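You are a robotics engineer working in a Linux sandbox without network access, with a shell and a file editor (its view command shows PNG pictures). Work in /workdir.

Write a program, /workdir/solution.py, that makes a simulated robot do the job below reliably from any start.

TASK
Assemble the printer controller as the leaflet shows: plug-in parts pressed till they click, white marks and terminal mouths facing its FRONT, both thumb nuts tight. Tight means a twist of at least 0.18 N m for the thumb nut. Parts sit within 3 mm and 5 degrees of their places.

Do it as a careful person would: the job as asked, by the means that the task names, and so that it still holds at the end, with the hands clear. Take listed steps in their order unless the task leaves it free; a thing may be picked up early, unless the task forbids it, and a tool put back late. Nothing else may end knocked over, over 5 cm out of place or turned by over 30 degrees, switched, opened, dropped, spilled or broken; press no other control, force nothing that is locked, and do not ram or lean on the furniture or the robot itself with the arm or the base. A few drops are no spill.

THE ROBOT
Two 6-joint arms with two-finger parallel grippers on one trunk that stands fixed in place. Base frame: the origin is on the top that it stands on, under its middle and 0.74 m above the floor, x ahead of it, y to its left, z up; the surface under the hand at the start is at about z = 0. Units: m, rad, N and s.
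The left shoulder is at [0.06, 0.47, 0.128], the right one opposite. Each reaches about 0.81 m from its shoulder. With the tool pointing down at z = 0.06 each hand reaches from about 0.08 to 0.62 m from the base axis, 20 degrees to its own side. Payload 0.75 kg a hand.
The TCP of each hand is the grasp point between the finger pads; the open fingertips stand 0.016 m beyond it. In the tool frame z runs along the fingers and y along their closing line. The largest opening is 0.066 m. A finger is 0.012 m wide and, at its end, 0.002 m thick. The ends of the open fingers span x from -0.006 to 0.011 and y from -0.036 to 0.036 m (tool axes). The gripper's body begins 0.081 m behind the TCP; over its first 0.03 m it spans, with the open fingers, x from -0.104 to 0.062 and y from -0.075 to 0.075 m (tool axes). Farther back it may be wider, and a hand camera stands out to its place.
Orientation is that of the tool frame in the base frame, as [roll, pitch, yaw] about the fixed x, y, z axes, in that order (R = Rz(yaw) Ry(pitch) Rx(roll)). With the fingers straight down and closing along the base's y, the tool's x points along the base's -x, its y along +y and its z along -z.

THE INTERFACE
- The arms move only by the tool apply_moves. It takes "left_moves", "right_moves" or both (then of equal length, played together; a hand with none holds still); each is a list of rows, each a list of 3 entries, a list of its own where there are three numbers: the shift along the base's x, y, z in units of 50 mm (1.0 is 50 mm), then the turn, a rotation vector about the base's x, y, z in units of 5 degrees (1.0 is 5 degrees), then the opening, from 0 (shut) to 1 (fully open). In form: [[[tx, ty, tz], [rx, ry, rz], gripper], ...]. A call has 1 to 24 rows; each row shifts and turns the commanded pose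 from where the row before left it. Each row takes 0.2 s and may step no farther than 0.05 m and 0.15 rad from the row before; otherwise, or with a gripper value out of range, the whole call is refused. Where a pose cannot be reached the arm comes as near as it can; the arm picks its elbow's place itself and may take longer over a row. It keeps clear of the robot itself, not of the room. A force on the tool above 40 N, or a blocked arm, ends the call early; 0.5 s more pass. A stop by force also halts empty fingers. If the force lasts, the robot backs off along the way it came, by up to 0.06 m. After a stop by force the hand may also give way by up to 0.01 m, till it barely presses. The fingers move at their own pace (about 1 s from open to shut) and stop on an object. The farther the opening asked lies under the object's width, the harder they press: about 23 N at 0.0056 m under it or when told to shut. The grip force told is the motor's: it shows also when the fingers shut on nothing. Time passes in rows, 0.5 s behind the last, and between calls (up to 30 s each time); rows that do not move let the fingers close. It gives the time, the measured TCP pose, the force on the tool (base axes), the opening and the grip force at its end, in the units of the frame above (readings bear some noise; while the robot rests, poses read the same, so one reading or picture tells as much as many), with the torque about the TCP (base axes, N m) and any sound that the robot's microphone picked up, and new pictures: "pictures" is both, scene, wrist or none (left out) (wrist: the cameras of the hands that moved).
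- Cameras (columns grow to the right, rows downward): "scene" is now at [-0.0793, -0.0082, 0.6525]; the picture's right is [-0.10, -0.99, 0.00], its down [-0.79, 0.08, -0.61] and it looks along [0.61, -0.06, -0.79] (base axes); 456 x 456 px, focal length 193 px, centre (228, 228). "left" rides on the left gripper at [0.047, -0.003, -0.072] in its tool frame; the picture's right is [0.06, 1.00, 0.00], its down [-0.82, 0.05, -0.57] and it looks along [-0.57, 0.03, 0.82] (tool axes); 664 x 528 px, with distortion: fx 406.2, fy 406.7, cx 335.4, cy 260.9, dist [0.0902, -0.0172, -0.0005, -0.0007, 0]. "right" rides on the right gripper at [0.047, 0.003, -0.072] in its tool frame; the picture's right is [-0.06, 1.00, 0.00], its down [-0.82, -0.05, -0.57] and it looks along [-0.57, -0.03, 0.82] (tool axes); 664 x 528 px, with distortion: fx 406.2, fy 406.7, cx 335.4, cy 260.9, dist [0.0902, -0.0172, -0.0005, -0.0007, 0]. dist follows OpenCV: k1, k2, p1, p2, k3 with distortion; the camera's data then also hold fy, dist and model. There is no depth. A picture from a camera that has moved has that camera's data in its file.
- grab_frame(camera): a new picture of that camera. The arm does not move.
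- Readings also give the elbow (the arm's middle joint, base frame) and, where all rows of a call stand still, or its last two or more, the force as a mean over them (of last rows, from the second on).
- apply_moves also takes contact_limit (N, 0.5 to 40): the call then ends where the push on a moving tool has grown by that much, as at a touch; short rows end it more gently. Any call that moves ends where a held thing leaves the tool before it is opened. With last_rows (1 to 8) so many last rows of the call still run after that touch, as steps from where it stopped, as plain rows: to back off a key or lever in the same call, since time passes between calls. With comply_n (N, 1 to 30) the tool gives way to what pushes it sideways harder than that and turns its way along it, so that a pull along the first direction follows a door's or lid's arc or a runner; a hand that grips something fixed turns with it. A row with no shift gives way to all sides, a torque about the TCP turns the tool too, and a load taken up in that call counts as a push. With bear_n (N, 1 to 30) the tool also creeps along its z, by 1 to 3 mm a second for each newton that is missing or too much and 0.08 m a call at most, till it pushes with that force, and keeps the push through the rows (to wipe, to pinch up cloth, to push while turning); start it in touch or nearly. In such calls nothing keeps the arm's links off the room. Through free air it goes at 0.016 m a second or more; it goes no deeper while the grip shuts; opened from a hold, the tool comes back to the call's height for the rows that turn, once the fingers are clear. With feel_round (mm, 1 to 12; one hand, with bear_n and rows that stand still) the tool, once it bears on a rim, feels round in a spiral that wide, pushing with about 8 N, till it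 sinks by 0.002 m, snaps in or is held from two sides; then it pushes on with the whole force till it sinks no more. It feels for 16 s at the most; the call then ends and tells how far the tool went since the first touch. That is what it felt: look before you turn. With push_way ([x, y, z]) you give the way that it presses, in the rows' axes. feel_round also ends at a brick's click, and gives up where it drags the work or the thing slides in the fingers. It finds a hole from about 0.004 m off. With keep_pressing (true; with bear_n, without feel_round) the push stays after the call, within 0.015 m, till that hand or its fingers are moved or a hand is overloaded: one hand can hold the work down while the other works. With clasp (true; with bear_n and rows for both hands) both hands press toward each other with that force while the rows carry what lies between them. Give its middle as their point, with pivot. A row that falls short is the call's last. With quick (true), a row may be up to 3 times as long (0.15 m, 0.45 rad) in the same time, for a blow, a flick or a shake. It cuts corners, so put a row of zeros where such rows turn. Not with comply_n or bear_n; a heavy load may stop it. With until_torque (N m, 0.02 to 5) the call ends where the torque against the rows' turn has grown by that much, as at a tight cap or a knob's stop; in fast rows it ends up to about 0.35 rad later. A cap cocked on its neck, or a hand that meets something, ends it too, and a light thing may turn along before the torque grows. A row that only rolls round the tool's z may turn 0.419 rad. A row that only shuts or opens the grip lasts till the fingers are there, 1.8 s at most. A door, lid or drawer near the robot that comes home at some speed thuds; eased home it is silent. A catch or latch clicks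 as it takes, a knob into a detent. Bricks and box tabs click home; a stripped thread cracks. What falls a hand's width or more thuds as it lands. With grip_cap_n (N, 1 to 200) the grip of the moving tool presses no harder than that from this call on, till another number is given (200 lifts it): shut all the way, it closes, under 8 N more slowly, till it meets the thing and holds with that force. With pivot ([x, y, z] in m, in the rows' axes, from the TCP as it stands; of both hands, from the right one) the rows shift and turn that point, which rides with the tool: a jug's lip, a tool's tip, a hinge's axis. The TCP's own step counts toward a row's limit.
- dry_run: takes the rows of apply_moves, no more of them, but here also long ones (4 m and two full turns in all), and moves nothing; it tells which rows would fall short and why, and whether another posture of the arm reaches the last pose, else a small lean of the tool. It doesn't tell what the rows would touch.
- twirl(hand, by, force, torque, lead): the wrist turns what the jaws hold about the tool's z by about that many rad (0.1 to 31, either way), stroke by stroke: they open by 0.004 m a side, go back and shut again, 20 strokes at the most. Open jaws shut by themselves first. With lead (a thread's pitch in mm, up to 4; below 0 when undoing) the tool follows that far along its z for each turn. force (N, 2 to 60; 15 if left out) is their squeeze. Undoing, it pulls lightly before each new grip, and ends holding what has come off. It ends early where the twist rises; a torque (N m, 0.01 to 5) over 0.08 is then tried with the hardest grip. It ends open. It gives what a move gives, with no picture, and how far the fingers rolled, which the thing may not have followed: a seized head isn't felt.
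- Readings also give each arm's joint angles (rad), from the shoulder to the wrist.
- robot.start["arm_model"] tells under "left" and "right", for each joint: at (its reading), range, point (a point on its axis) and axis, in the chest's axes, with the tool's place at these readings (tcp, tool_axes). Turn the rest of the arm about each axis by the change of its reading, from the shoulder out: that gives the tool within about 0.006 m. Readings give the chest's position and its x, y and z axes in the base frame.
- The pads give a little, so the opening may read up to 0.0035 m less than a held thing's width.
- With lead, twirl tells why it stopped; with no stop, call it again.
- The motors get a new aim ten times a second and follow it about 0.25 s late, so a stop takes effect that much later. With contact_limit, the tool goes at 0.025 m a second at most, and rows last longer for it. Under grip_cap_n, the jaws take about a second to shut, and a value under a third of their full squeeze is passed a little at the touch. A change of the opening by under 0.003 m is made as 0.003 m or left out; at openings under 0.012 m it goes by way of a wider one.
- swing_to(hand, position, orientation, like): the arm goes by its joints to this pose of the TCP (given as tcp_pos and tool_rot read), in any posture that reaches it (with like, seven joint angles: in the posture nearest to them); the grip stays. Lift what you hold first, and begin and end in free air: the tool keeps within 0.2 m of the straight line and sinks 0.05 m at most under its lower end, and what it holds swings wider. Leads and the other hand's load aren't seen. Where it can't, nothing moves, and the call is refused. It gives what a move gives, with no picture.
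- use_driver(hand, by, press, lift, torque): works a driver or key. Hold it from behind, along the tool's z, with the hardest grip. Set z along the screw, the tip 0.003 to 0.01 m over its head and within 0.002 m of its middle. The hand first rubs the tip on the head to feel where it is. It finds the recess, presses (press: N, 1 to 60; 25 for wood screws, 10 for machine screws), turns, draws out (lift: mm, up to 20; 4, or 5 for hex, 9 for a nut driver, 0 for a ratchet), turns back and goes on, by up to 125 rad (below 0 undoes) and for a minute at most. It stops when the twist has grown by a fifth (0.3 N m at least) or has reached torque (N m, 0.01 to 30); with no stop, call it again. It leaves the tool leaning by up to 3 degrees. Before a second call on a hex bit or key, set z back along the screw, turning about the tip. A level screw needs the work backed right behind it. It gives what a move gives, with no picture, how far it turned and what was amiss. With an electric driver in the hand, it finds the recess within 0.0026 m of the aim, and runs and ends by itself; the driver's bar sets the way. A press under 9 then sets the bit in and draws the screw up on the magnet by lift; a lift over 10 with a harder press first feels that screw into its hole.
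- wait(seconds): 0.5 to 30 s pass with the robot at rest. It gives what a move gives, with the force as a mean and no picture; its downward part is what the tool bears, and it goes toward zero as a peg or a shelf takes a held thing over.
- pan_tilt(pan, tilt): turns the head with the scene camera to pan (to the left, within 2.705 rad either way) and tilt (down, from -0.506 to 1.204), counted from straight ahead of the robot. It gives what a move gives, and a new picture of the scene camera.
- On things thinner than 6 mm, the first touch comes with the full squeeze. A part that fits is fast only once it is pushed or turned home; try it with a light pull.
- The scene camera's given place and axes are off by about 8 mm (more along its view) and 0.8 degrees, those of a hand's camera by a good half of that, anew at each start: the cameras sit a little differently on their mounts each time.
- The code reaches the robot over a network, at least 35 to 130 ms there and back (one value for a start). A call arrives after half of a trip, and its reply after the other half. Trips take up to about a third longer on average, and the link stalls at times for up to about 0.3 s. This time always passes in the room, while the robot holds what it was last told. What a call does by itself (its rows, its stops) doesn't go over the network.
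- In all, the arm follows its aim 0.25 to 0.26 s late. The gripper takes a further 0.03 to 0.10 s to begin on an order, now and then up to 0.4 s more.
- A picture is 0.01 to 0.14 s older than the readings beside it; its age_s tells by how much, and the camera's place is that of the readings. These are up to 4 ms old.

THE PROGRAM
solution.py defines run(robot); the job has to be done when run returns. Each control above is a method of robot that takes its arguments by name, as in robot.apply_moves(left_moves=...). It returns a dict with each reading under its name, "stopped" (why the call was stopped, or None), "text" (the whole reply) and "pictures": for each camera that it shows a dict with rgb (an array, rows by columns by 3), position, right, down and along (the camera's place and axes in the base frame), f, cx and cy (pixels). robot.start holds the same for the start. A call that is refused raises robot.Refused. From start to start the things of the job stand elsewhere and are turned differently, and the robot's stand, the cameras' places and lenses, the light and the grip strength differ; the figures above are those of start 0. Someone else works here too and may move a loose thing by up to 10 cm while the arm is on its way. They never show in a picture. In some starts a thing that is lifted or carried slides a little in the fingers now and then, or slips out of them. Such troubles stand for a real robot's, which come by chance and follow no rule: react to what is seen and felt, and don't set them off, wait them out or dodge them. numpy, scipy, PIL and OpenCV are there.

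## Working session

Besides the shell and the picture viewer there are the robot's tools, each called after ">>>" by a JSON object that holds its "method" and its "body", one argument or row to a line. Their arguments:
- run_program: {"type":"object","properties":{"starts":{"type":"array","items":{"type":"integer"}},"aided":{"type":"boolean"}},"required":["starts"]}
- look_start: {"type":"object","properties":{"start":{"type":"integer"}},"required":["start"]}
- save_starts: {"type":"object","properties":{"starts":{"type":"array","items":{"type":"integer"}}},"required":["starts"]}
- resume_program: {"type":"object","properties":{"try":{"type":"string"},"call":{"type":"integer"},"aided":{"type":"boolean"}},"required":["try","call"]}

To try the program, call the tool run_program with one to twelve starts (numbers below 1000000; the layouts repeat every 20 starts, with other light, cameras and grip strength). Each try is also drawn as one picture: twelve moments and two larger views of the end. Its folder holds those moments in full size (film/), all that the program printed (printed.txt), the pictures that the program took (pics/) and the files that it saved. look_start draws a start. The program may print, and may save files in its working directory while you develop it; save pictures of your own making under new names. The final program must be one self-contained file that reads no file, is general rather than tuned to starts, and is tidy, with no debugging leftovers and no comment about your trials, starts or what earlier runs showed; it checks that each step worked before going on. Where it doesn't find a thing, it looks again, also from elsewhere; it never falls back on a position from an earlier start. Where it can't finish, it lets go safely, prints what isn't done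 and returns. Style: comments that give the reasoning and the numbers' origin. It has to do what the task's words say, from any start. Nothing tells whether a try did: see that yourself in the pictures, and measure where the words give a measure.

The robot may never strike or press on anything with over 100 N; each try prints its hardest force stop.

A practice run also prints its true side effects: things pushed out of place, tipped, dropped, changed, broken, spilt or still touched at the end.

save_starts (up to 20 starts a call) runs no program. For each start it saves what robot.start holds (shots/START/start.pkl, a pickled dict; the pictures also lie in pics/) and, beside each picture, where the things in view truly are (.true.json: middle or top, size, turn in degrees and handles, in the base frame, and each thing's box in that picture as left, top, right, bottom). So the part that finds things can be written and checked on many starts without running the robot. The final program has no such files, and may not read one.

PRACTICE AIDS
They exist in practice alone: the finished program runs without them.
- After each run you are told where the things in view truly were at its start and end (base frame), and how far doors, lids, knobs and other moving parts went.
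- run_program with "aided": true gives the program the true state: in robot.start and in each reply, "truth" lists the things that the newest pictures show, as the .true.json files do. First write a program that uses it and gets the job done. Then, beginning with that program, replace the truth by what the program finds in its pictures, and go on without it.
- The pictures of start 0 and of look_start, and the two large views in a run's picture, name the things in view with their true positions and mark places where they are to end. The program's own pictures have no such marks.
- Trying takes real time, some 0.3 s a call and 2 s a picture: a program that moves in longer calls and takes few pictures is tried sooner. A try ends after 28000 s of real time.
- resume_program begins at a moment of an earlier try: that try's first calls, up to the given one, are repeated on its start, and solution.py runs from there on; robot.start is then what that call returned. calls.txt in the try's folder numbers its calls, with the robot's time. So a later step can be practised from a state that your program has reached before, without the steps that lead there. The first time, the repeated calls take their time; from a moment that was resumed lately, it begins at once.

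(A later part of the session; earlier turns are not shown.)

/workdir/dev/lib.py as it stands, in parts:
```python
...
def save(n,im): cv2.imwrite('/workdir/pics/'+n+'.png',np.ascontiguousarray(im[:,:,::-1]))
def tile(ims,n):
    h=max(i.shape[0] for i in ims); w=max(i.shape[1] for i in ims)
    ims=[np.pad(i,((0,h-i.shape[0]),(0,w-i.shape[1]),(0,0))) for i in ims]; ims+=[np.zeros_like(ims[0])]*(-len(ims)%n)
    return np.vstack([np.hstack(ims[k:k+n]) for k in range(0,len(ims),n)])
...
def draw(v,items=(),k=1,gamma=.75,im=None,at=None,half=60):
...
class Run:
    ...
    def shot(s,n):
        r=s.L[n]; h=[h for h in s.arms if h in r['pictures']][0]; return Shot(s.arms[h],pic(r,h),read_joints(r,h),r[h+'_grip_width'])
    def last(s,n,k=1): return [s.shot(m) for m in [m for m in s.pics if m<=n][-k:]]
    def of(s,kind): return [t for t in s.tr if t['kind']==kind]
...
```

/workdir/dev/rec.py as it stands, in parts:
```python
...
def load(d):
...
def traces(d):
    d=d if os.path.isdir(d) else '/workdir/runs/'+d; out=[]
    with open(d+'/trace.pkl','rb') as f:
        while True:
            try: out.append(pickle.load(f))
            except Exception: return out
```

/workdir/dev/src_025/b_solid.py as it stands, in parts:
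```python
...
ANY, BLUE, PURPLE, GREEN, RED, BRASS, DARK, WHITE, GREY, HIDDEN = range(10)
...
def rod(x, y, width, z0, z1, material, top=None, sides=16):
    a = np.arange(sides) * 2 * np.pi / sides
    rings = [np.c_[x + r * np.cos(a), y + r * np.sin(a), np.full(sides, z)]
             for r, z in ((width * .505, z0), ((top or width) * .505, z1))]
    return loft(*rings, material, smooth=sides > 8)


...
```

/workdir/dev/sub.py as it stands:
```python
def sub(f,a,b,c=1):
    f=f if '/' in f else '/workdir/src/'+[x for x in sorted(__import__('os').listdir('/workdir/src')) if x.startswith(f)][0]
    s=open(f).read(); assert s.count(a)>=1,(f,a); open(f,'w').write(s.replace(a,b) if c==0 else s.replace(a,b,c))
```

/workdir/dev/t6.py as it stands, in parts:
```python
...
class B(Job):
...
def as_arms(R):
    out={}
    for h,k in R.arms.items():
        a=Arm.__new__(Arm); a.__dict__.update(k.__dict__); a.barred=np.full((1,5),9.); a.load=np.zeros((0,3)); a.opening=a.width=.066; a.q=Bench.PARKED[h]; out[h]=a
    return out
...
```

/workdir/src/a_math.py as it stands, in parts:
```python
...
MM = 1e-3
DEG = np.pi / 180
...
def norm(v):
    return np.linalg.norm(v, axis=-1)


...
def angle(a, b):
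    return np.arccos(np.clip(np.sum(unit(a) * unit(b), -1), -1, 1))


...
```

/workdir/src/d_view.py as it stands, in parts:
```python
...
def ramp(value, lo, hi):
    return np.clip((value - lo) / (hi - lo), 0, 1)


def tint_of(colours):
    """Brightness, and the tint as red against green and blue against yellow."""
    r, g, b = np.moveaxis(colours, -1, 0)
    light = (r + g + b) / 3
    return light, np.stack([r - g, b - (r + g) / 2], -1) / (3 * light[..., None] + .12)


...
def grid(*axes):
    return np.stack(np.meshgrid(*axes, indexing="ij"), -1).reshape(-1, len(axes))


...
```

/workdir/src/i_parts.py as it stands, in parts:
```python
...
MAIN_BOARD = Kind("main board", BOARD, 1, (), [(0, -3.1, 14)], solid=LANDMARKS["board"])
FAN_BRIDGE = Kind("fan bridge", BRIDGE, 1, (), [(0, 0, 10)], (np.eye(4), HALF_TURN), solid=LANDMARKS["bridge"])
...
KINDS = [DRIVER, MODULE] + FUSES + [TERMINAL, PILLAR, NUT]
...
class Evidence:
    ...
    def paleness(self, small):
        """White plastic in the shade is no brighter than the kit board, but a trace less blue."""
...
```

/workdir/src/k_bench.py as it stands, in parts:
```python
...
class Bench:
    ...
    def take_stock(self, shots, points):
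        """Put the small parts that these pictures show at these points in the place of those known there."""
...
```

```bash
cd /workdir/dev; cat lib.py tv.py sm.py tro.py fin.py t6.py u5.py rec.py; ls /workdir /workdir/tries 2>/dev/null | head -80
```

```text
import os; os.environ['OMP_NUM_THREADS']=os.environ['OPENBLAS_NUM_THREADS']='1'
import glob, pickle, time, sys
for _f in sorted(glob.glob('/workdir/src/*.py')): exec(compile(open(_f).read(),_f,'exec'))
from rec import load, pic, trace, traces
np.set_printoptions(precision=2,suppress=True,linewidth=200)
def save(n,im): cv2.imwrite('/workdir/pics/'+n+'.png',np.ascontiguousarray(im[:,:,::-1]))
def tile(ims,n):
    h=max(i.shape[0] for i in ims); w=max(i.shape[1] for i in ims)
    ims=[np.pad(i,((0,h-i.shape[0]),(0,w-i.shape[1]),(0,0))) for i in ims]; ims+=[np.zeros_like(ims[0])]*(-len(ims)%n)
    return np.vstack([np.hstack(ims[k:k+n]) for k in range(0,len(ims),n)])
def readT(r,h): return pose(Rotation.from_euler('xyz',r[h+'_tool_rot']).as_matrix(),r[h+'_tcp_pos'])
def camT(p):
    u,_,v=np.linalg.svd(np.array([p['right'],p['down'],p['along']]).T); return pose(u@v,p['position'])
def draw(v,items=(),k=1,gamma=.75,im=None,at=None,half=60):
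    "items: (solid,T world); at: crop round this world point"
    o=np.zeros(2); src=v.rgb
    if at is not None:
        o=np.clip(np.round(v.pixels(at)),0,v.size)-half; src=np.pad(src,((half,half),(half,half),(0,0)))[int(o[1])+half:int(o[1])+3*half,int(o[0])+half:int(o[0])+3*half]
    im=cv2.resize((255*(src/255.)**gamma).astype(np.uint8),None,fx=k,fy=k,interpolation=cv2.INTER_CUBIC)
    for S,T in items:
        M=inv(v.T)@T; i,n,m=S.edges(v,M)
        for u in (v.project(app(M,S.points[i]))-o+.5)*k-.5: cv2.circle(im,(int(round(u[0])),int(round(u[1]))),0,(255,255,0),-1)
    return im
def fitcad(make,P,free,sets,reaches=(4,3,3,2,2),step=1.,leeway=(.002,.05),prior=1.):
    "sets: [views,T,args]; poses free, shape shared"
    P=dict(P); nf=len(free)
    for reach in reaches:
        H=np.eye(nf)/prior**2; g=np.zeros(nf); ag=[]; cache={}
        for st in sets:
            A=[];Bm=[];W=[];E=[]; vs,T,args=st[:3]; lw=st[3] if len(st)>3 else leeway
            f=Fit.__new__(Fit); f.T=T; f.pivot=None; pairs=[]
            for v,a in zip(vs,args or [()]*len(vs)):
                if a not in cache:
                    S=Solid(make(P,*a),step); d=[]
                    for k in free:
                        e=(Solid(make({**P,k:P[k]+.01},*a),1e3).ends-S.ends)/.01; d.append(e[S.edge,0]*(1-S.share[:,None])+e[S.edge,1]*S.share[:,None])
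                    cache[a]=S,np.array(d).reshape(nf,-1,3)
                S,d=cache[a]
                if f.pivot is None: f.pivot=app(T,S.middle)
                M=inv(v.T)@T; i,n,m=S.edges(v,M)
                if len(i)<8: continue
                px=v.project(app(M,S.points[i])); off,sure=seek_edges(v,px,n,m,reach); e,J,_=f.misses(v,S.points[i],n,px+off[:,None]*n,sure)
                A.append(J); Bm.append(np.einsum('ni,kni->nk',J[:,:3]@T[:3,:3],d[:,i])); W.append(sure/(1+(e/max(.7,.4*reach))**2)**2/4); E.append(e)
            if not A: continue
            A,Bm,W,E=map(np.concatenate,(A,Bm,W,E)); Ai=np.linalg.inv(A.T@(A*W[:,None])+np.diag(np.repeat(lw,6//len(lw))**-2.)); C=A.T@(Bm*W[:,None]); b=A.T@(W*E)
            H+=Bm.T@(Bm*W[:,None])-C.T@Ai@C; g+=Bm.T@(W*E)-C.T@Ai@b; ag.append((st,Ai,C,b,f.pivot,np.mean((abs(E)<1)&(W>.02))))
        dx=np.linalg.solve(H,g)
        for k,a in zip(free,dx): P[k]+=a
        for st,Ai,C,b,pv,_ in ag: st[1]=nudge(st[1],Ai@(b-C@dx),pv)
    sd=np.sqrt(np.diag(np.linalg.inv(H)))
    print(', '.join('%s=%.2f(%.2f)'%(k,P[k],s) for k,s in zip(free,sd))); print('agreed',np.round([a[-1] for a in ag],2)[:30])
    return P
def calibrated(s):
    L=load(f'009_start{s}'); c,places=pickle.load(open(f'/workdir/dev/cal{s}.pkl','rb')); arms={}
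    for h,(m,e,w) in c.items(): a=arms[h]=Kinematics(h,m); a.set_errors(e); a.white=w
    return L,arms,places,lambda r,h: Shot(arms[h],pic(r,h),ik(h,readT(r,h)),r[h+'_grip_width'])
GOOD=(2,6,8,10,13,16,18,19)
def truth_parts(L,places):
    "true small parts, shifted into the calibrated frame"
    tr={}
    for r in L:
        for t in r.get('truth',[]):
            if max(t['size'])<.04: tr[(t['name'],*np.round(t['centre'],3))]=t
    b=[u for r in L for u in r.get('truth',[]) if u['name']=='main board'][0]; G=places['board']@inv(flat(*b['centre'][:2],.021,b['yaw']*DEG))
    return [dict(t,c=app(G,np.array(t['centre'])),a=t['yaw']*DEG+yaw_of(G)) for t in tr.values()]
class Run:
    "a run with its calibration; R.shot(n) is the picture of call n"
    def __init__(s,run):
        s.L,s.tr=load(run),traces(run); c=[t for t in s.tr if t['kind'] in('ckpt','calibrated')][0]; s.places,s.leaflet=c['places'],c['leaflet']; s.arms={}
        for h,v in c['arms'].items(): a=s.arms[h]=Kinematics(h,v[0]); a.set_errors(v[1]); a.white=v[2]
        s.pics=[r['n'] for r in s.L if r['n'] and any(h in r['pictures'] for h in s.arms)]
    def shot(s,n):
        r=s.L[n]; h=[h for h in s.arms if h in r['pictures']][0]; return Shot(s.arms[h],pic(r,h),read_joints(r,h),r[h+'_grip_width'])
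    def last(s,n,k=1): return [s.shot(m) for m in [m for m in s.pics if m<=n][-k:]]
    def of(s,kind): return [t for t in s.tr if t['kind']==kind]
KIND={k.name:k for k in KINDS+[MAIN_BOARD,FAN_BRIDGE]}
"tv.py run [from_n [to_n]]: the trace in short"
from lib import *
import re
def g6(T,T0=np.eye(4),pivot=None):
    g=gap_between(T,T0,T0[:3,3] if pivot is None else pivot); return '[%.1f %.1f %.1f | %.0f %.0f %.0f]'%(*g[:3]/MM,*g[3:]/DEG)
def said(t):
    return ' '.join(l for l in t.splitlines() if not re.match(r'(clock|left_|right_|chest|head|truth|picture|camera|(left|right) joint)',l))[:330]
if __name__=='__main__':
  run=sys.argv[1]; lo=int(sys.argv[2]) if len(sys.argv)>2 else 0; hi=int(sys.argv[3]) if len(sys.argv)>3 else 1e9
  for t in traces(run):
    k,n=t['kind'],t['n']
    if not lo<=n<=hi or k in('send','settle','rejected','calibrated') or k=='state' and t['what'] in('at','x','lowered','eased','regripped') or k in('chassis','found') and t['agreed']>.5 and not os.environ.get('ALL'): continue
    if k=='ckpt': print(n,'ckpt',t['done'],t.get('clock'))
    elif k=='stock': print(n,'stock',t['shots'],'; '.join('%s %.0f,%.0f,%.0f t%.0f w%.2f a%.2f l%.1f'%(p[0][:4],*p[1][:3,3]/MM,angle(p[1][:3,2],Z)/DEG,*p[2:]) for p in t['parts']))
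    elif k=='move': print(n,'move',t['name'],t['side'],'final' if t['final'] else 'via','cost %.1f tilt %.0f lean %.0f/%.0f w %.1f gap %.1f'%(t['cost'],t['tilt']/DEG,angle((t['start']@t['grasp'])[:3,2],-Z)/DEG,angle((t['end']@t['grasp'])[:3,2],-Z)/DEG,t['width']/MM,t['gap']/MM),'tip',(app(t['grasp'],TIP)/MM).round().astype(int),'y',t['grasp'][:3,1].round().astype(int),'z',t['grasp'][:3,2].round(1))
    elif k in('before','held','chassis','found'): print(n,k,g6(t['T'],t['T0']),'a %.2f n %d'%(t['agreed'],t['count']),'w %.1f near %.2f'%(t['width']/MM,t.get('near',0)) if 'width' in t else '')
    elif k=='gripped': print(n,k,'%.1f of %.1f'%(t['width']/MM,t['due']/MM),(t['slip'][:3]/MM).round(1))
    elif k=='state': print(n,t['what'],g6(t['T']),said(t['text'])[:110])
    elif k=='result': print(n,k,g6(t['T']),'a %.2f col %.0f'%(t['agreed'],t.get('colour',0)))
    elif k=='twist': print(n,k,'%.2f q %.2f lag %.3f w %.1f'%(t['twist'],t['q'],t['lag'],t['width']/MM),(t['off']/MM).round(1))
    elif k=='stroke': print(n,k,'%.1f'%t['turned'],(t['axis']/MM).round(1),t['grips'],(t['misses']/MM).round(1))
    elif k=='balked': print(n,k,t['q'].round(2),t['goal'].round(2),said(t['text'])[:150])
    elif k=='trouble': print(n,k,t['text'].replace('the commanded pose is now the measured one','').replace('(the readings are from after the stop)','')[-150:])
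    else: print(n,k,*[(a,np.round(b,4)) if isinstance(b,(float,np.ndarray)) else b for a,b in t.items() if a not in('kind','n')])
"sm.py run...: per seat: sim seconds / moves / troubles"
from lib import *
for run in sys.argv[1:]:
  for d in sorted(glob.glob('/workdir/runs/'+run+'*')):
    L=load(d); tr=traces(d); clock=lambda n:[r['clock'] for r in L[max(0,n-3):n+1] if 'clock' in r][-1]; seats=[t for t in tr if t['kind']=='seat']; out=[]
    for a,b in zip(seats,seats[1:]+[dict(n=len(L)-1)]):
        ts=tr[[id(t) for t in tr].index(id(a)):]; ts=ts[:[i for i,t in enumerate(ts) if t is b or i==len(ts)-1][0]+1]
        out.append('%d@%d:%ds/%d%s%s'%(a['k'],a['n'],clock(b['n'])-clock(a['n']),sum(t['kind']=='move' for t in ts),'/T%d'%sum(t['kind']=='trouble' for t in ts) if any(t['kind']=='trouble' for t in ts) else '','!' if any('HOPELESS' in t.get('text','') for t in ts) else ''))
    print(d[14:],'sim %d real %d cpu %d |'%(clock(len(L)-1),L[-1]['real']-L[0]['real'],L[-1]['cpu']),' '.join(out))
"tro.py run-prefix: the troubles, by seat"
from lib import *
import collections
for run in sys.argv[1:]:
  for d in sorted(glob.glob('/workdir/runs/'+run+'*')):
    tr=traces(d); k=None; C=collections.defaultdict(list)
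    for t in tr:
        if t['kind']=='seat': k=t['k']
        if t['kind']=='trouble': C[k,t['text'].replace('the ','').strip()[-60:]].append(t['n'])
    print(d[14:]); [print('   ',k,x,n[:6],'+%d'%(len(n)-6) if len(n)>6 else '') for (k,x),n in C.items()]
"fin.py run-prefix: last truth of all things near the chassis, in its frame"
from lib import *
for run in sys.argv[1:]:
  for d in sorted(glob.glob('/workdir/runs/'+run+'*')):
    L=load(d); ch=None; seen={}
    for r in L:
        for u in r.get('truth',[]):
            if 'chassis' in u['name']: ch=u
        for u in r.get('truth',[]):
            if ch is None: continue
            C=flat(*ch['centre'][:2],.025,ch['yaw']*DEG); p=app(inv(C),np.array(u['centre']))/MM
            for k,s in enumerate(SEATS):
                if s.kind.name.split()[-1] in u['name'].replace('bridge pillar','pillar') and norm(p[:2]-s.on_board[:2,3]/MM)<6 and abs(u['foot_top_z'][0]/MM-25-s.on_board[2,3]/MM)<8:
                    seen[k]='%d:%+.0f/t%d'%(k,u['foot_top_z'][0]/MM-25-s.on_board[2,3]/MM,u['tilt'])+('' if s.kind.round else '/y%d'%((u['yaw']-ch['yaw']+90)%180-90))
    print(d[14:],' '.join(seen[k] for k in sorted(seen)))
from lib import *
class B(Job):
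    def __init__(s,arms,places,parts,leaflet):
        s.arms,s.places,s.parts,s.leaflet,s.mounted,s.absent,s.hints=arms,places,parts,leaflet,[],None,[]; s.left,s.right=arms["left"],arms["right"]; s.left.snaps=s.right.snaps=0
def as_arms(R):
    out={}
    for h,k in R.arms.items():
        a=Arm.__new__(Arm); a.__dict__.update(k.__dict__); a.barred=np.full((1,5),9.); a.load=np.zeros((0,3)); a.opening=a.width=.066; a.q=Bench.PARKED[h]; out[h]=a
    return out
def chain_of(b,part,seat,show=True):
    out=[]; arms=list(b.arms.values())
    for _ in range(6):
        m=plan_move(arms,b.room([part]),part,b.place_of(seat),b.spots(),0)
        if m is None: out.append('NONE'); break
        out.append('%.1f%s w%.0f %d>%d%s'%(m.cost,m.arm.side[0],m.width/MM,angle((m.start@m.grasp)[:3,2],-Z)/DEG,angle((m.end@m.grasp)[:3,2],-Z)/DEG,'!' if m.final else ' t%d'%(angle(m.end[:3,2],Z)/DEG)))
        if m.final: break
        T=m.end; rest=min((r for r,_ in part.kind.rests),key=lambda r:angle(T[2,:3],(r@part.kind.turns)[:,2,:3]).min()); k=angle(T[2,:3],(rest@part.kind.turns)[:,2,:3]).argmin()
        R=turn_onto(T[:3,:3]@(rest@part.kind.turns[k])[2,:3],Z)@T[:3,:3]; mid=app(T,part.kind.middle); part=Part(part.kind,pose(p=[*mid[:2],b.room([part]).height(mid)])@part.kind.on_floor(R))
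    return ' | '.join(out)
def bench(run,upto):
    R=Run(run); b=B(as_arms(R),{k:R.places[k] for k in('kit','chassis')},[],R.leaflet); b.mounted=[(MAIN_BOARD,BOARD_ON_CHASSIS)]
    for s in SEATS[1:upto]: b.mounted.append((s.kind,inv(b.places['chassis'])@b.place_of(s)))
    return R,b
if __name__=='__main__':
  for k in map(int,sys.argv[1:]):
    R,b=bench('025_start10',k); seat=SEATS[k]; kind=seat.kind
    for rest,tip in kind.rests:
        for yaw in (0,120):
            t=time.time(); print(kind.name,rest[:3,2].round(1),yaw,chain_of(b,Part(kind,flat(.2,-.33,0,yaw*DEG)@rest),seat),'%.0fs'%(time.time()-t),flush=True)
"offline first survey: u5.py runs"
from t6 import *
import lib
rej=[]
def tr_(kind,**kw):
    if kind=='rejected': rej.append(kw)
lib.trace=tr_
for run in sys.argv[1:]:
    R=Run(run); b=B(as_arms(R),dict(R.places),[],R.leaflet); b.glances=0; st=R.of('stock')[0]; rej.clear()
    f=[t for t in R.of('found') if t['n']<st['n']]
    if f: b.places['chassis']=flat(*f[-1]['T'][:2,3],KIT_TOP,yaw_of(f[-1]['T']))
    ns=[m for m in R.pics if m<=st['n']]; c=R.of('calibrated')[0]['n']
    cal=[m for m in ns if m<=c and 'right' in R.L[m]['pictures']]; rest=ns[len(ns)-(st['shots']-len(cal)):]
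    shots=[R.shot(m) for m in cal+rest]; t0=time.time()
    b.take_stock(shots,grid(*(np.arange(a,c,.003) for a,c in zip(*b.USUAL)),[0]))
    names=[p.kind.name[:4] for p in b.parts]
    print(run,len(b.parts),'%.0fs'%(time.time()-t0),{n:names.count(n) for n in dict.fromkeys(names)},[((p.middle/MM).round().tolist(),int(p.tilt/DEG),round(p.worth,2),round(p.agreed,2),round(p.lead,2)) for p in b.parts if p.kind is NUT])
    print('    rej',' '.join('%s(%.0f,%.0f)%.2f'%(t['part'] and t['part'][0][:4],*t['point'][:2]/MM,t['part'][2] if t['part'] else 0) for t in rej),flush=True)
import pickle, time, numpy as np, cv2, glob, os
import ctypes; ctypes.CDLL('libc.so.6').mallopt(-3,2000000)
def strip(r):
    r=dict(r); r['pictures']={k:{a:b for a,b in p.items() if a!='rgb'} for k,p in (r.get('pictures') or {}).items()}; return r
class Rec:
    "records every call (without the pixels, which the run folder holds anyway)"
    def __init__(s,robot):
        live.append(s); s._r=robot; s.start=robot.start; s.Refused=robot.Refused; s._f=open('rec.pkl','wb'); s.tag=''; s.n=0; s.cap=None; s.clock=robot.start['clock']; s._put('start',{},robot.start)
    def _put(s,name,kw,r): pickle.dump((name,kw,strip(r) if isinstance(r,dict) else r,s.tag,time.time(),time.process_time()),s._f); s._f.flush()
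    def __getattr__(s,name):
        def f(**kw):
            s.n+=1
            try: r=getattr(s._r,name)(**kw)
            except s.Refused as e: s._put(name,kw,str(e)); raise
            s._put(name,kw,r)
            s.clock=r.get('clock',s.clock)
            if s.cap and r.get('clock',0)>s.cap[0]: raise s.cap[1]()
            return r
        return f
def load(d):
    d=d if os.path.isdir(d) else '/workdir/runs/'+d; out=[]
    with open(d+'/rec.pkl','rb') as f:
        while True:
            try: name,kw,r,tag,t,cpu=pickle.load(f)
            except Exception: break
            if not isinstance(r,dict): r={'refused':r,'pictures':{}}
            r.update(call=name,kw=kw,tag=tag,real=t,cpu=cpu,n=len(out),dir=d); out.append(r)
    for cam in ('scene','left','right'):
        for r,f in zip([r for r in out if cam in r['pictures']],sorted(glob.glob(d+'/pics/*_%s.png'%cam),key=lambda f:int(os.path.basename(f).split('_')[0]))): r['pictures'][cam]['file']=f
    return out
def pic(r,cam):
    p=dict(r['pictures'][cam]); p['rgb']=np.ascontiguousarray(cv2.imread(p['file'])[:,:,::-1]); return p
_t=None; live=[]
def trace(kind,**kw):
    global _t
    if not live: return
    if _t is None: _t=open('trace.pkl','wb')
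    pickle.dump(dict(kw,kind=kind,n=live[0].n),_t); _t.flush()
def traces(d):
    d=d if os.path.isdir(d) else '/workdir/runs/'+d; out=[]
    with open(d+'/trace.pkl','rb') as f:
        while True:
            try: out.append(pickle.load(f))
            except Exception: return out
/workdir:
dev
pics
runs
shots
solution.py
src
start0
```

```bash
cd /workdir/dev; cat > e.py <<'EOF'
from sub import sub
sub('c_models',"""rod(0, 0, 14, 0, 5, DARK), rod(0, 0, 9.1, -.05, 15.05, BRASS),
             rod(0, 0, 6.2, -.1, 15.1, GREY)]""","""rod(0, 0, 14, 0, 5, BRASS), rod(0, 0, 9.1, 5, 15.05, BRASS),
             rod(0, 0, 6.2, -.1, 15.1, GREY)]""")
sub('i_parts',"""        fits[..., WHITE] = self.paleness(small)
""","""        fits[..., WHITE] = self.paleness(small)
        # Bare metal mirrors what is round it, so it is only roughly grey.
        fits[..., GREY] = ramp(norm(tint_of(small / shot.white)[1]), .17, .11)
""")
EOF
python e.py; cat > v1.py <<'EOF'
"v1.py run call x y kind: offline inspect"
from t6 import *
import lib
rej=[]
lib.trace=lambda kind,**kw: rej.append(kw) if kind=='rejected' else None
run,n,x,y=sys.argv[1],int(sys.argv[2]),float(sys.argv[3]),float(sys.argv[4]); cnt=int(sys.argv[5]) if len(sys.argv)>5 else 3
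R=Run(run); ck=[t for t in R.of('ckpt') if t['n']<=n][-1]; ALL=KINDS+[MAIN_BOARD,FAN_BRIDGE]
b=B(as_arms(R),dict(ck['places']),[],R.leaflet); b.mounted=[(ALL[k],T) for k,T in ck['mounted']]
shots=R.last(n,cnt); pts=grid(*[np.arange(-.04,.04,.003)]*2,[0]); b.take_stock(shots,pts[norm(pts)<.04]+[x,y,0])
print(run,n,[(p.kind.name,(p.middle/MM).round().tolist(),int(p.tilt/DEG),round(p.worth,2),round(p.agreed,2),round(p.lead,2)) for p in b.parts],'rej',[(t['part'] and (t['part'][0][:4],round(t['part'][1],2),round(t['part'][2],2))) for t in rej])
save('v_%s_%d'%(run,n),tile([draw(s,[(p.kind.solid,p.T) for p in b.parts],3,at=np.array([x,y,.01]),half=70) for s in shots],3))
EOF
(python v1.py 030_start23 1498 .443 -.409 & python v1.py 030_start27 637 .469 -.061 & python v1.py 030_start27 644 .469 -.061 & python v1.py 030_start27 895 .469 -.061 & wait); nproc; free -g | head -2
```

```text
030_start23 1498 [('thumb nut', [441.0, -414.0, 9.0], 179, np.float64(0.51), np.float64(0.59), np.float64(1.0))] rej []
030_start27 637 [('network module', [469.0, -61.0, 19.0], 2, np.float64(0.44), np.float64(0.62), np.float64(0.5))] rej []
030_start27 895 [('network module', [469.0, -61.0, 18.0], 3, np.float64(0.39), np.float64(0.69), np.float64(0.46))] rej [('thum', np.float64(0.0), np.float64(0.07))]
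030_start27 644 [('network module', [469.0, -61.0, 18.0], 0, np.float64(0.37), np.float64(0.63), np.float64(0.62))] rej []
2
               total        used        free      shared  buff/cache   available
Mem:               3           0           3           0           0           3
```

```bash
cd /workdir/dev; ls ../runs | tail -32 | tr '\n' ' '; (python u5.py 030_start20 030_start23 030_start24 030_start27 030_start29 > o1.txt 2>&1 & python u5.py 030_start31 030_start32 030_start34 030_start35 030_start39 > o2.txt 2>&1; wait); cat o1.txt o2.txt | sed 's/np.float64//g' | cut -c1-330
```

```text
027_start13 027_start16 027_start17 027_start18 027_start2 027_start5 027_start6 027_start8 027_start9 028_start10 028_start12 028_start13 028_start16 028_start17 028_start18 028_start2 028_start5 028_start6 028_start8 029_start13 030_start20 030_start23 030_start24 030_start27 030_start29 030_start31 030_start32 030_start34 030_start35 030_start39 031_start20 031_start39 030_start20 16 22s {'term': 4, 'red ': 1, 'moto': 5, 'blue': 1, 'netw': 1, 'thum': 2, 'pill': 2} [([441.0, -311.0, 17.0], 0, (0.69), (0.7), (0.47)), ([442.0, -372.0, 17.0], 0, (0.41), (0.71), (0.61))]
    rej term(328,119)0.32 term(331,133)0.33 term(300,115)0.31 term(283,181)0.23 term(319,112)0.27 term(315,124)0.25 term(334,186)0.25 thum(105,-372)0.16 thum(440,107)0.14 thum(162,-425)0.10 thum(419,106)0.16 thum(-59,143)0.13 thum(118,-378)0.16 thum(152,-421)0.21 pill(575,-281)0.16 pill(563,-280)0.12 pill(450,173)0.15 pill(553,-
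030_start23 16 22s {'term': 4, 'red ': 1, 'moto': 5, 'blue': 1, 'netw': 1, 'thum': 2, 'pill': 2} [([442.0, -270.0, 17.0], 0, (0.77), (0.78), (0.46)), ([440.0, -414.0, 9.0], 179, (0.46), (0.66), (1.0))]
    rej term(336,163)0.25 term(344,176)0.26 term(312,159)0.36 term(334,152)0.39 term(323,162)0.36 term(331,177)0.24 term(344,189)0.39 thum(15,-370)0.28 thum(248,150)0.22 thum(276,147)0.09 thum(261,149)0.20 thum(293,148)0.10 thum(19,-361)0.14 thum(256,140)0.21 pill(-57,140)0.37 pill(-58,155)0.36 pill(560,-225)0.20 pill(-52,129)0.
030_start24 16 21s {'term': 4, 'red ': 1, 'moto': 5, 'blue': 1, 'netw': 1, 'thum': 2, 'pill': 2} [([395.0, -191.0, 17.0], 0, (0.68), (0.73), (0.72)), ([388.0, -292.0, 16.0], 0, (0.53), (0.71), (0.88))]
    rej term(283,194)0.32 term(269,194)0.31 term(258,194)0.32 term(206,194)0.14 term(247,194)0.26 term(197,190)0.15 thum(193,187)0.06 thum(213,186)0.26 thum(229,188)0.07 thum(243,188)0.07 thum(198,179)0.10 thum(184,180)0.07 thum(255,188)0.08 pill(508,-128)0.19 pill(528,-131)0.23 pill(497,-130)0.22 pill(443,-150)0.35 pill(148,-21
030_start27 16 21s {'term': 4, 'red ': 1, 'moto': 5, 'blue': 1, 'netw': 1, 'thum': 2, 'pill': 2} [([438.0, -367.0, 17.0], 0, (0.57), (0.82), (0.89)), ([444.0, -268.0, 17.0], 0, (0.72), (0.72), (0.57))]
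    rej term(315,161)0.17 term(338,167)0.31 term(339,157)0.25 term(301,160)0.26 term(257,154)0.34 term(327,163)0.32 term(312,174)0.22 thum(261,149)0.25 thum(246,149)0.13 thum(277,149)0.10 thum(-60,-323)0.21 thum(288,149)0.10 thum(272,138)0.10 thum(105,-370)0.19 pill(472,191)0.43 pill(475,179)0.35 pill(482,170)0.35 pill(487,192)0
030_start29 16 22s {'term': 4, 'red ': 1, 'moto': 5, 'blue': 1, 'netw': 1, 'thum': 2, 'pill': 2} [([430.0, -317.0, 17.0], 0, (0.84), (0.73), (0.52)), ([446.0, -270.0, 17.0], 0, (0.63), (0.75), (0.75))]
    rej term(340,162)0.27 term(330,157)0.27 term(347,178)0.26 term(325,167)0.26 term(317,158)0.27 term(346,152)0.30 term(285,153)0.30 thum(163,-433)0.13 thum(109,-370)0.14 thum(168,-446)0.20 thum(157,-419)0.17 thum(108,-361)0.14 thum(-59,-345)0.21 thum(-55,196)0.35 pill(-57,119)0.15 pill(571,-232)0.23 pill(-47,118)0.26 pill(-57,
030_start31 16 23s {'term': 4, 'red ': 1, 'moto': 5, 'blue': 1, 'netw': 1, 'thum': 2, 'pill': 2} [([435.0, -381.0, 14.0], 88, (0.39), (0.65), (1.0)), ([441.0, -261.0, 17.0], 0, (0.3), (0.75), (0.54))]
    rej term(243,162)0.27 term(223,163)0.29 term(332,177)0.37 term(219,176)0.30 term(329,164)0.37 term(249,175)0.21 term(258,161)0.21 thum(160,-426)0.22 thum(274,154)0.09 thum(299,155)0.09 thum(286,153)0.10 thum(249,154)0.09 thum(233,154)0.08 thum(261,153)0.18 pill(-59,164)0.41 pill(-59,129)0.42 pill(-59,179)0.41 pill(-59,143)0.
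030_start32 16 23s {'term': 4, 'red ': 1, 'moto': 5, 'blue': 1, 'netw': 1, 'thum': 2, 'pill': 2} [([398.0, -258.0, 16.0], 0, (0.65), (0.65), (0.52)), ([399.0, -318.0, 17.0], 0, (0.6), (0.71), (0.64))]
    rej term(196,163)0.26 term(174,179)0.30 term(186,157)0.37 term(251,165)0.20 term(169,170)0.22 term(199,178)0.23 term(166,190)0.20 thum(112,-372)0.22 thum(170,-452)0.14 thum(165,-427)0.14 thum(125,-381)0.19 thum(168,-441)0.17 thum(157,-412)0.16 thum(103,-363)0.13 pill(575,-181)0.42 pill(562,-181)0.41 pill(550,-181)0.42 pill(1
030_start34 16 22s {'term': 4, 'red ': 1, 'moto': 5, 'blue': 1, 'netw': 1, 'thum': 2, 'pill': 2} [([460.0, -348.0, 17.0], 0, (0.82), (0.75), (0.77)), ([442.0, -265.0, 17.0], 0, (0.62), (0.74), (0.59))]
    rej term(304,161)0.19 term(247,156)0.20 term(318,160)0.28 term(304,175)0.24 term(289,160)0.23 term(309,148)0.25 term(250,169)0.22 thum(160,-429)0.24 thum(162,-441)0.19 thum(291,151)0.06 thum(306,150)0.11 thum(-57,-155)0.22 thum(276,150)0.07 thum(420,152)0.26 pill(-56,131)0.17 pill(555,-214)0.27 pill(571,-215)0.12 pill(202,-5
030_start35 16 21s {'term': 4, 'red ': 1, 'moto': 5, 'blue': 1, 'netw': 1, 'thum': 2, 'pill': 2} [([441.0, -210.0, 17.0], 0, (0.55), (0.77), (0.65)), ([442.0, -270.0, 17.0], 0, (0.7), (0.78), (0.71))]
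    rej term(235,197)0.36 term(223,196)0.34 term(263,196)0.27 term(250,197)0.26 term(327,197)0.40 thum(104,-371)0.19 thum(162,-424)0.18 thum(-59,115)0.38 thum(92,-367)0.19 thum(170,-429)0.17 thum(118,-378)0.20 thum(160,-412)0.17 pill(-60,104)0.20 pill(489,188)0.14 pill(572,-176)0.14 pill(557,-176)0.12 pill(-60,195)0.33 pill(491,
030_start39 17 21s {'term': 4, 'red ': 1, 'moto': 5, 'blue': 1, 'netw': 1, 'thum': 2, 'pill': 3} [([446.0, -359.0, 16.0], 0, (1.0), (0.74), (0.72)), ([434.0, -269.0, 16.0], 0, (0.84), (0.76), (0.5))]
    rej term(247,159)0.23 term(244,172)0.21 term(260,154)0.24 term(235,151)0.25 term(250,145)0.21 term(299,162)0.14 term(229,162)0.27 thum(416,146)0.13 thum(430,146)0.15 thum(439,148)0.16 thum(424,137)0.27 thum(403,141)0.16 thum(331,149)0.12 thum(-60,139)0.17 pill(481,-196)0.23 pill(519,-212)0.02 pill(480,-212)0.31 pill(143,47)0
```

```bash
cd /workdir/dev; cat > v2.py <<'EOF'
from tv import *
for run in sys.argv[2:]:
  for d in sorted(glob.glob('/workdir/runs/'+run+'*')):
    tr=traces(d); k=None; out=[]
    for t in tr:
        if t['kind']=='seat': k=t['k']
        if k!=int(sys.argv[1]): continue
        if t['kind']=='move': out.append('M%s%d'%(t['side'][0],angle((t['end']@t['grasp'])[:3,2],-Z)/DEG))
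        if t['kind']=='chassis' and (not out or out[-1][0]!='c'): out.append('c%d'%t['count'])
        if t['kind']=='state' and t['what'] in('borne','lowered'): out.append(t['what'][0]+'(%.1f %.1f %.1f)'%tuple(t['T'][:3,3]/MM))
        if t['kind']=='trouble': out.append('T')
    if out: print(d[14:],' '.join(out)[:230])
EOF
python v2.py 0 025 026 027 028 030; python v2.py 15 028 030
```

```text
025_start1 Ml0 c0 l(-0.7 -0.2 43.7) b(-0.7 -0.2 43.7) c795
025_start10 Ml0 c0 l(0.5 -0.4 49.5) b(0.1 -0.6 31.0) c1007
025_start13 Ml0 c0 l(1.1 0.8 44.3) b(1.1 0.8 44.3) c597
025_start2 Ml0 c0 l(-0.2 0.5 49.8) b(0.6 0.3 35.7) c872
025_start8 Ml0 c0 l(0.7 0.1 52.0) b(0.8 0.2 51.9) b(0.7 -1.3 46.3) T Ml0 c0 l(-0.5 -0.1 48.2) b(-0.5 -0.0 30.9) c704
028_start10 Ml14 c616 l(0.0 -0.5 13.0) b(0.2 -0.0 0.4) c2528
028_start13 Ml0 c660 l(-0.3 -0.1 13.7) b(-0.7 -0.4 -0.0) c3302
028_start16 Ml14 c633 l(-0.1 0.1 12.8) b(0.4 0.3 -1.0) c656 l(-0.7 -1.4 12.2) b(-0.6 -0.8 -1.1) c609 l(1.1 0.5 20.9) b(2.5 1.2 15.1) b(-0.8 -1.6 -1.1) T Ml14 c631 l(0.7 -0.0 13.2) b(0.8 0.1 13.1) b(0.7 0.4 -1.0) c647 l(-0.5 -0.3 13.4) b(-0.3 
028_start18 Ml14 c924 l(-1.2 -0.7 7.9) c2798
028_start5 Ml14 c805 l(-1.6 -1.0 8.9) c2882
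028_start8 Ml0 c724 l(-0.0 0.4 13.6) b(0.8 0.6 1.0) c2333
030_start20 Ml22 c576 l(-1.2 -0.1 10.8) c3177
030_start23 Ml14 c731 l(0.3 -0.5 13.9) b(0.1 -0.0 0.7) c2248
030_start24 Ml0 c741 l(-0.9 0.4 12.5) b(-0.9 0.4 0.2) c2714
030_start27 Ml14 c637 l(-0.5 -0.2 10.7) c3623
030_start29 Ml14 c752 l(0.0 1.0 13.6) b(-0.1 1.3 13.6) b(-0.1 0.5 0.1) c3075
030_start32 Ml0 c611 l(0.6 1.0 14.9) b(0.3 1.3 7.9) c2016
030_start34 Ml14 c506 l(0.3 -1.4 9.4) c2265
030_start35 Ml0 c578 l(0.1 0.8 13.1) b(0.2 0.6 -0.7) c2583
030_start39 Ml14 c724 l(0.2 -0.1 11.5) b(0.2 0.3 1.1) c2845Traceback (most recent call last):
  File "/workdir/dev/v2.py", line 4, in <module>
    tr=traces(d); k=None; out=[]
  File "/workdir/dev/rec.py", line 41, in traces
    with open(d+'/trace.pkl','rb') as f:
         ~~~~^^^^^^^^^^^^^^^^^^^^^
FileNotFoundError: [Errno 2] No such file or directory: '/workdir/runs/026_start12/trace.pkl'
```

```bash
cd /workdir/dev; python v2.py 0 027 028 030; python tv.py 028_start16 | grep -n "seat 15\|seat (.k., 15\|bridge" | head -5; python - <<'EOF'
from tv import *
tr=traces('028_start16'); n=[t['n'] for t in tr if t['kind']=='seat' and t['k']==15][0]; print(n)
import subprocess; print(subprocess.run(['python','tv.py','028_start16',str(n),str(n+200)],capture_output=True,text=True).stdout[:4500])
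EOF
```

```text
027_start1 Ml7 c0 l(-0.3 -0.2 45.3) c593
027_start6 Ml0 c0
028_start10 Ml0 c0 l(-0.4 0.5 45.0) c891
028_start12 Ml0 c0 l(0.0 0.2 51.2) b(0.0 0.1 37.0) c792
028_start13 Ml7 c0 l(0.1 -0.3 49.9) b(0.4 0.0 33.0) c757
028_start16 Ml0 c0 l(-0.5 0.6 46.4) c792
028_start17 Ml0 c0 l(-0.5 0.6 45.2) c931
028_start18 Ml0 c0 l(-0.8 -0.4 46.7) c913
028_start2 Ml0 c0 l(-0.4 -0.9 52.3) b(-0.8 -0.5 36.9) c691
028_start5 Ml0 c0 l(0.3 0.6 49.8) b(0.1 0.7 33.7) c798
028_start6 Ml0 c0 l(-0.3 -0.4 48.5) b(-0.9 -0.5 29.5) c891
028_start8 Ml0 c0 l(-1.3 -0.3 47.7) b(-1.1 -0.3 35.7) c865
030_start20 Ml14 c0 l(-0.3 -0.9 47.9) b(-1.0 -0.7 31.8) c921
030_start23 Ml7 c0 l(-0.1 0.1 49.9) b(-0.1 0.1 35.9) c928
030_start24 Ml0 c0 l(-0.0 -0.3 49.7) b(-0.5 -0.5 33.0) c829
030_start27 Ml7 c0 l(0.5 0.5 48.0) b(0.5 0.5 34.8) c881
030_start29 Ml7 c0 l(0.2 -0.3 47.4) c831
030_start31 Ml0 c0 l(2.0 0.9 52.3) b(2.3 0.8 51.3) b(2.8 -1.5 41.6) c656 T c626 T T T T T T T T T T T T T T
030_start32 Ml0 c0 l(2.7 1.4 51.4) b(2.8 1.3 51.1) b(2.6 -1.8 43.9) c696
030_start34 Ml0 c0 l(-0.0 0.7 47.9) b(-0.8 0.2 29.7) c813
030_start35 Ml0 c0 l(0.5 0.8 51.0) b(0.1 0.9 38.7) c810
030_start39 Ml7 c0 l(-0.3 0.2 47.9) b(-0.4 0.2 33.7) c859
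50:270 seat 15 fan bridge
51:276 move fan bridge left final cost 0.4 tilt 0 lean 15/15 w 40.0 gap 3.5 tip [2 0 8] y [0 1 0] z [-0.3  0.  -1. ]
71:326 trouble the fan bridge does not go in
73:345 move fan bridge left final cost 0.4 tilt 0 lean 15/15 w 40.0 gap 3.5 tip [2 0 8] y [0 1 0] z [-0.3  0.  -1. ]
270
270 ckpt 3 585.8
270 seat 15 fan bridge
276 move fan bridge left final cost 0.4 tilt 0 lean 15/15 w 40.0 gap 3.5 tip [2 0 8] y [0 1 0] z [-0.3  0.  -1. ]
279 before [0.2 0.0 0.4 | 0 -0 -0] a 1.00 n 328 
285 gripped 38.9 of 40.0 [-0.6 -0.  -1.3]
288 held [0.2 -0.0 -0.2 | 0 0 0] a 0.97 n 270 w 38.9 near 0.79
291 held [0.2 0.0 -0.2 | 0 0 0] a 0.98 n 270 w 38.9 near 0.71
293 held [0.2 0.0 -0.2 | 0 0 0] a 0.96 n 270 w 38.9 near 0.69
295 hover [-0.2 0.2 17.1 | -0 0 0] 
297 borne [0.4 0.3 -1.0 | 0 -0 0] 
300 held [0.2 0.0 -0.2 | 0 -0 0] a 0.96 n 272 w 38.9 near 0.71
304 held [0.2 0.0 -0.2 | 0 -0 0] a 0.96 n 272 w 38.9 near 0.69
306 hover [-0.1 -0.2 17.5 | 0 -0 0] 
308 borne [-0.6 -0.8 -1.1 | 0 -0 -0] 
311 held [0.2 0.0 -0.2 | 0 -0 0] a 0.97 n 270 w 38.9 near 0.70
311 chassis [0.2 0.5 0.0 | 0 -0 0] a 0.46 n 243 
316 blocked ('owed', array([ 0.  ,  0.  , -0.01])) ('gap', array([ 0.  ,  0.  , -0.  ,  0.01,  0.01,  0.  ]))
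318 held [0.2 0.0 -0.2 | -0 0 0] a 0.97 n 270 w 38.9 near 0.71
321 blocked ('owed', array([ 0.  ,  0.  , -0.01])) ('gap', array([ 0.  ,  0.  , -0.01,  0.01,  0.01,  0.  ]))
322 hover [1.0 0.3 23.9 | 1 -0 -0] 
324 borne [2.5 1.2 15.1 | 1 -1 -0] 
325 borne [-0.8 -1.6 -1.1 | 1 -2 0] the left tool went since the first touch: [-0.0029, 0.0035, -0.0161] stopped in row 5 (left hand): it sank and
326 trouble the fan bridge does not go in
334 held [-0.1 0.0 -0.4 | -0 -2 -0] a 0.96 n 271 w 38.9 near 0.52
345 move fan bridge left final cost 0.4 tilt 0 lean 15/15 w 40.0 gap 3.5 tip [2 0 8] y [0 1 0] z [-0.3  0.  -1. ]
348 before [-0.1 0.3 0.6 | -0 -0 0] a 0.99 n 328 
359 gripped 38.9 of 40.0 [ 1.  0. -1.]
362 held [-0.0 0.0 -0.4 | -0 0 0] a 0.96 n 270 w 38.9 near 0.76
364 held [-0.0 0.0 -0.4 | -0 -0 0] a 0.97 n 270 w 38.9 near 0.70
370 held [-0.0 0.0 -0.3 | -0 0 0] a 0.96 n 270 w 38.9 near 0.70
374 hover [0.3 0.0 19.1 | -0 0 -0] 
376 borne [0.8 0.1 13.1 | 0 -0 0] 
377 borne [0.7 0.4 -1.0 | 0 -1 0] the left tool went since the first touch: [-0.0001, 0.0, -0.0141] stopped in row 5 (left hand): it sank and be
380 held [-0.1 0.0 -0.4 | -0 -1 0] a 0.96 n 270 w 38.9 near 0.60
389 held [-0.1 0.0 -0.4 | -0 -0 0] a 0.96 n 270 w 38.9 near 0.60
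398 hover [0.2 0.1 17.4 | -0 -0 0] 
400 borne [-0.3 0.2 -0.2 | 0 -0 -0] 
401 held [-0.1 0.0 -0.4 | 0 -0 0] a 0.89 n 269 w 38.9 near 0.62
406 over [-0.3 0.5 5.5 | -0 0 -0] 
407 down [-0.3 0.3 3.3 | -0 0 -0] 
414 result [-0.1 -0.1 -0.1 | -1 -0 -0] a 0.92 col 0
415 ckpt 4 824.4
415 seat 16 thumb nut
418 balked [ 2.39 -0.1   2.31  0.03  1.47 -0.44] [ 2.52 -0.08  2.32  0.05  1.47 -0.45] right hand out of reach, approached as far as the arm can: row 14 (row 14: the arm would meet the robot's body; short by 0.004 m and 0.017 rad)
418 trouble the right arm was stopped: out of reach
431 balked [ 2.83 -0.32  2.33 -0.13  1.36 -2.63] [ 2.87 -0.3   2.36 -0.12  1.35 -2.63] right hand out of reach, approached as far as the arm can: row 15 (row 15: the arm would meet the robot's body; short by 0.005 m and 0.017 rad)
431 trouble the right arm was stopped: out of reach
442 balked [ 2.25 -0.13  2.34  0.16  1.42 -0.25] [ 2.28 -0.1   2.37  0.16  1.46 -0.22] right hand out of reach, approached as far as the arm can: row 19 (row 19: the arm would meet the robot's body; short by 0.018 m and 0.087 rad)
442 trouble the right arm was stopped: out of reach
451 balked [ 2.61 -0.14  2.21  0.02  1.45 -0.57] [ 2.59 -0.11  2.33  0.01  1.45 -0.55] right hand out of reach, approached as far as the arm can: row 18 (row 18: the arm would meet the robot's body; short by 0.015 m and 0.052 rad)
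451 trouble the right arm was stopped: out of reach
459 balked [ 2.78 -0.04  2.14 -0.04  1.53  0.71] [ 2.81  0.01  2.25 -0.03  1.51  0.63] right hand out of reach, approached as far as the arm can: row 18 (row 18: the arm would meet the robot's body; short by 0.035 m and 0.122 rad)
459 trouble the right arm was stopped: out of reach
467 balked [ 2.52 -0.18  2.28  0.11  1.37 -0.06] [ 2.5  -0.12  2.41  0.09  1.35 -0.01] right hand out of reach, approached as far as the arm can: row 16 (row 16: the arm would meet the robot's body; short by 0.032 m and 0.105 rad)
467 trouble the right arm was stopped: out of reach
```

```bash
cd /workdir/dev; cat > v3.py <<'EOF'
from lib import *
for run in sys.argv[1:]:
  for d in sorted(glob.glob('/workdir/runs/'+run+'*')):
    try: L=load(d)
    except Exception: continue
    last={}; out=[]
    for r in L:
        for u in r.get('truth',[]):
            if u['name'] in('main board','fan bridge','leaflet') or 'chassis' in u['name']:
                c=np.array(u['centre']); k=u['name']
                if k in last and norm(c-last[k])>.008 and abs(c[2]-last[k][2])<.002 and c[2]<.045 and 'chassis' in k: out.append('%s@%d:%.0f'%(k[-7:],r['n'],norm(c-last[k])/MM))
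                last[k]=c
    if out: print(d[14:],' '.join(out)[:200])
EOF
python v3.py 025 027 028 030; python tro.py 030 | cut -c1-120 | grep -v "chassis is not where" | head -70
```

```text
025_start13 chassis@448:8
030_start20 chassis@1769:12 chassis@1956:14
030_start32 chassis@1322:9 chassis@1355:11 chassis@1447:11 chassis@1515:12 chassis@1576:8
030_start34 chassis@1443:79
030_start39 chassis@1462:9 chassis@1498:15 chassis@1602:9 chassis@1806:19 chassis@1807:10 chassis@1808:14
030_start20
    2 motor driver cannot be seated as it is held [244] 
    5 chassis is not in sight [460, 468, 476] 
    6 red fuse is not in its seat [632] 
    6 red fuse cannot be seated as it is held [933] 
    6 HOPELESS too long [949] 
    11 terminal block has turned in fingers [1322] 
    16 fingers missed thumb nut [1738, 1772] 
    16 there is no way to take thumb nut [1783, 1792, 1801, 1810, 1818, 1826] +11
    16 HOPELESS thumb nut could not be seated [1921] 
    17 ngs are from after stop); commanded pose is now measured one [1946, 1947, 1949, 1951, 1952, 1954] +15
    17 HOPELESS thumb nut could not be seated [1968] 
030_start23
    10 terminal block is not where it was [742] 
    16 fingers missed thumb nut [1328] 
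    17 HOPELESS no thumb nut is to be found [1774] 
030_start24
030_start27
    8 HOPELESS no network module is to be found [895] 
    17 fingers missed thumb nut [1657] 
030_start29
    17 fingers missed thumb nut [1456] 
030_start31
    0 main board is not in its seat [168] 
    0 board is not in sight [184, 201, 213, 229, 241, 257] +6
    0 HOPELESS too long [346] 
030_start32
    6 red fuse is not where it was [411] 
    10 right arm was stopped: out of reach [782] 
    11 right arm was stopped: out of reach [888] 
    16 fingers missed thumb nut [1325, 1358, 1396, 1450, 1481, 1518] +3
    16 left arm was stopped: out of reach [1484] 
    16 there is no way to take thumb nut [1591] 
    16 HOPELESS too long [1698] 
030_start34
    7 blue fuse is not in its seat [618] 
    16 fingers missed thumb nut [1417, 1446] 
    17 HOPELESS too long [2026] 
030_start35
030_start39
    6 red fuse cannot be seated as it is held [485, 589] 
    16 fingers missed thumb nut [1465, 1501, 1536, 1571, 1608, 1669] 
    16 there is no way to take thumb nut [1620, 1681, 1690, 1698, 1707, 1716] +7
    16 HOPELESS thumb nut could not be seated [1774] 
    17 ngs are from after stop); commanded pose is now measured one [1801, 1802, 1804, 1805, 1806, 1807] +1
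    17 chassis is not in sight [1817, 1825, 1833, 1841, 1849, 1857] +7
    17 HOPELESS thumb nut could not be seated [1915] 
    17 s not in sight")
<run_path>.Trouble: chassis is not in sight [1923] 
```

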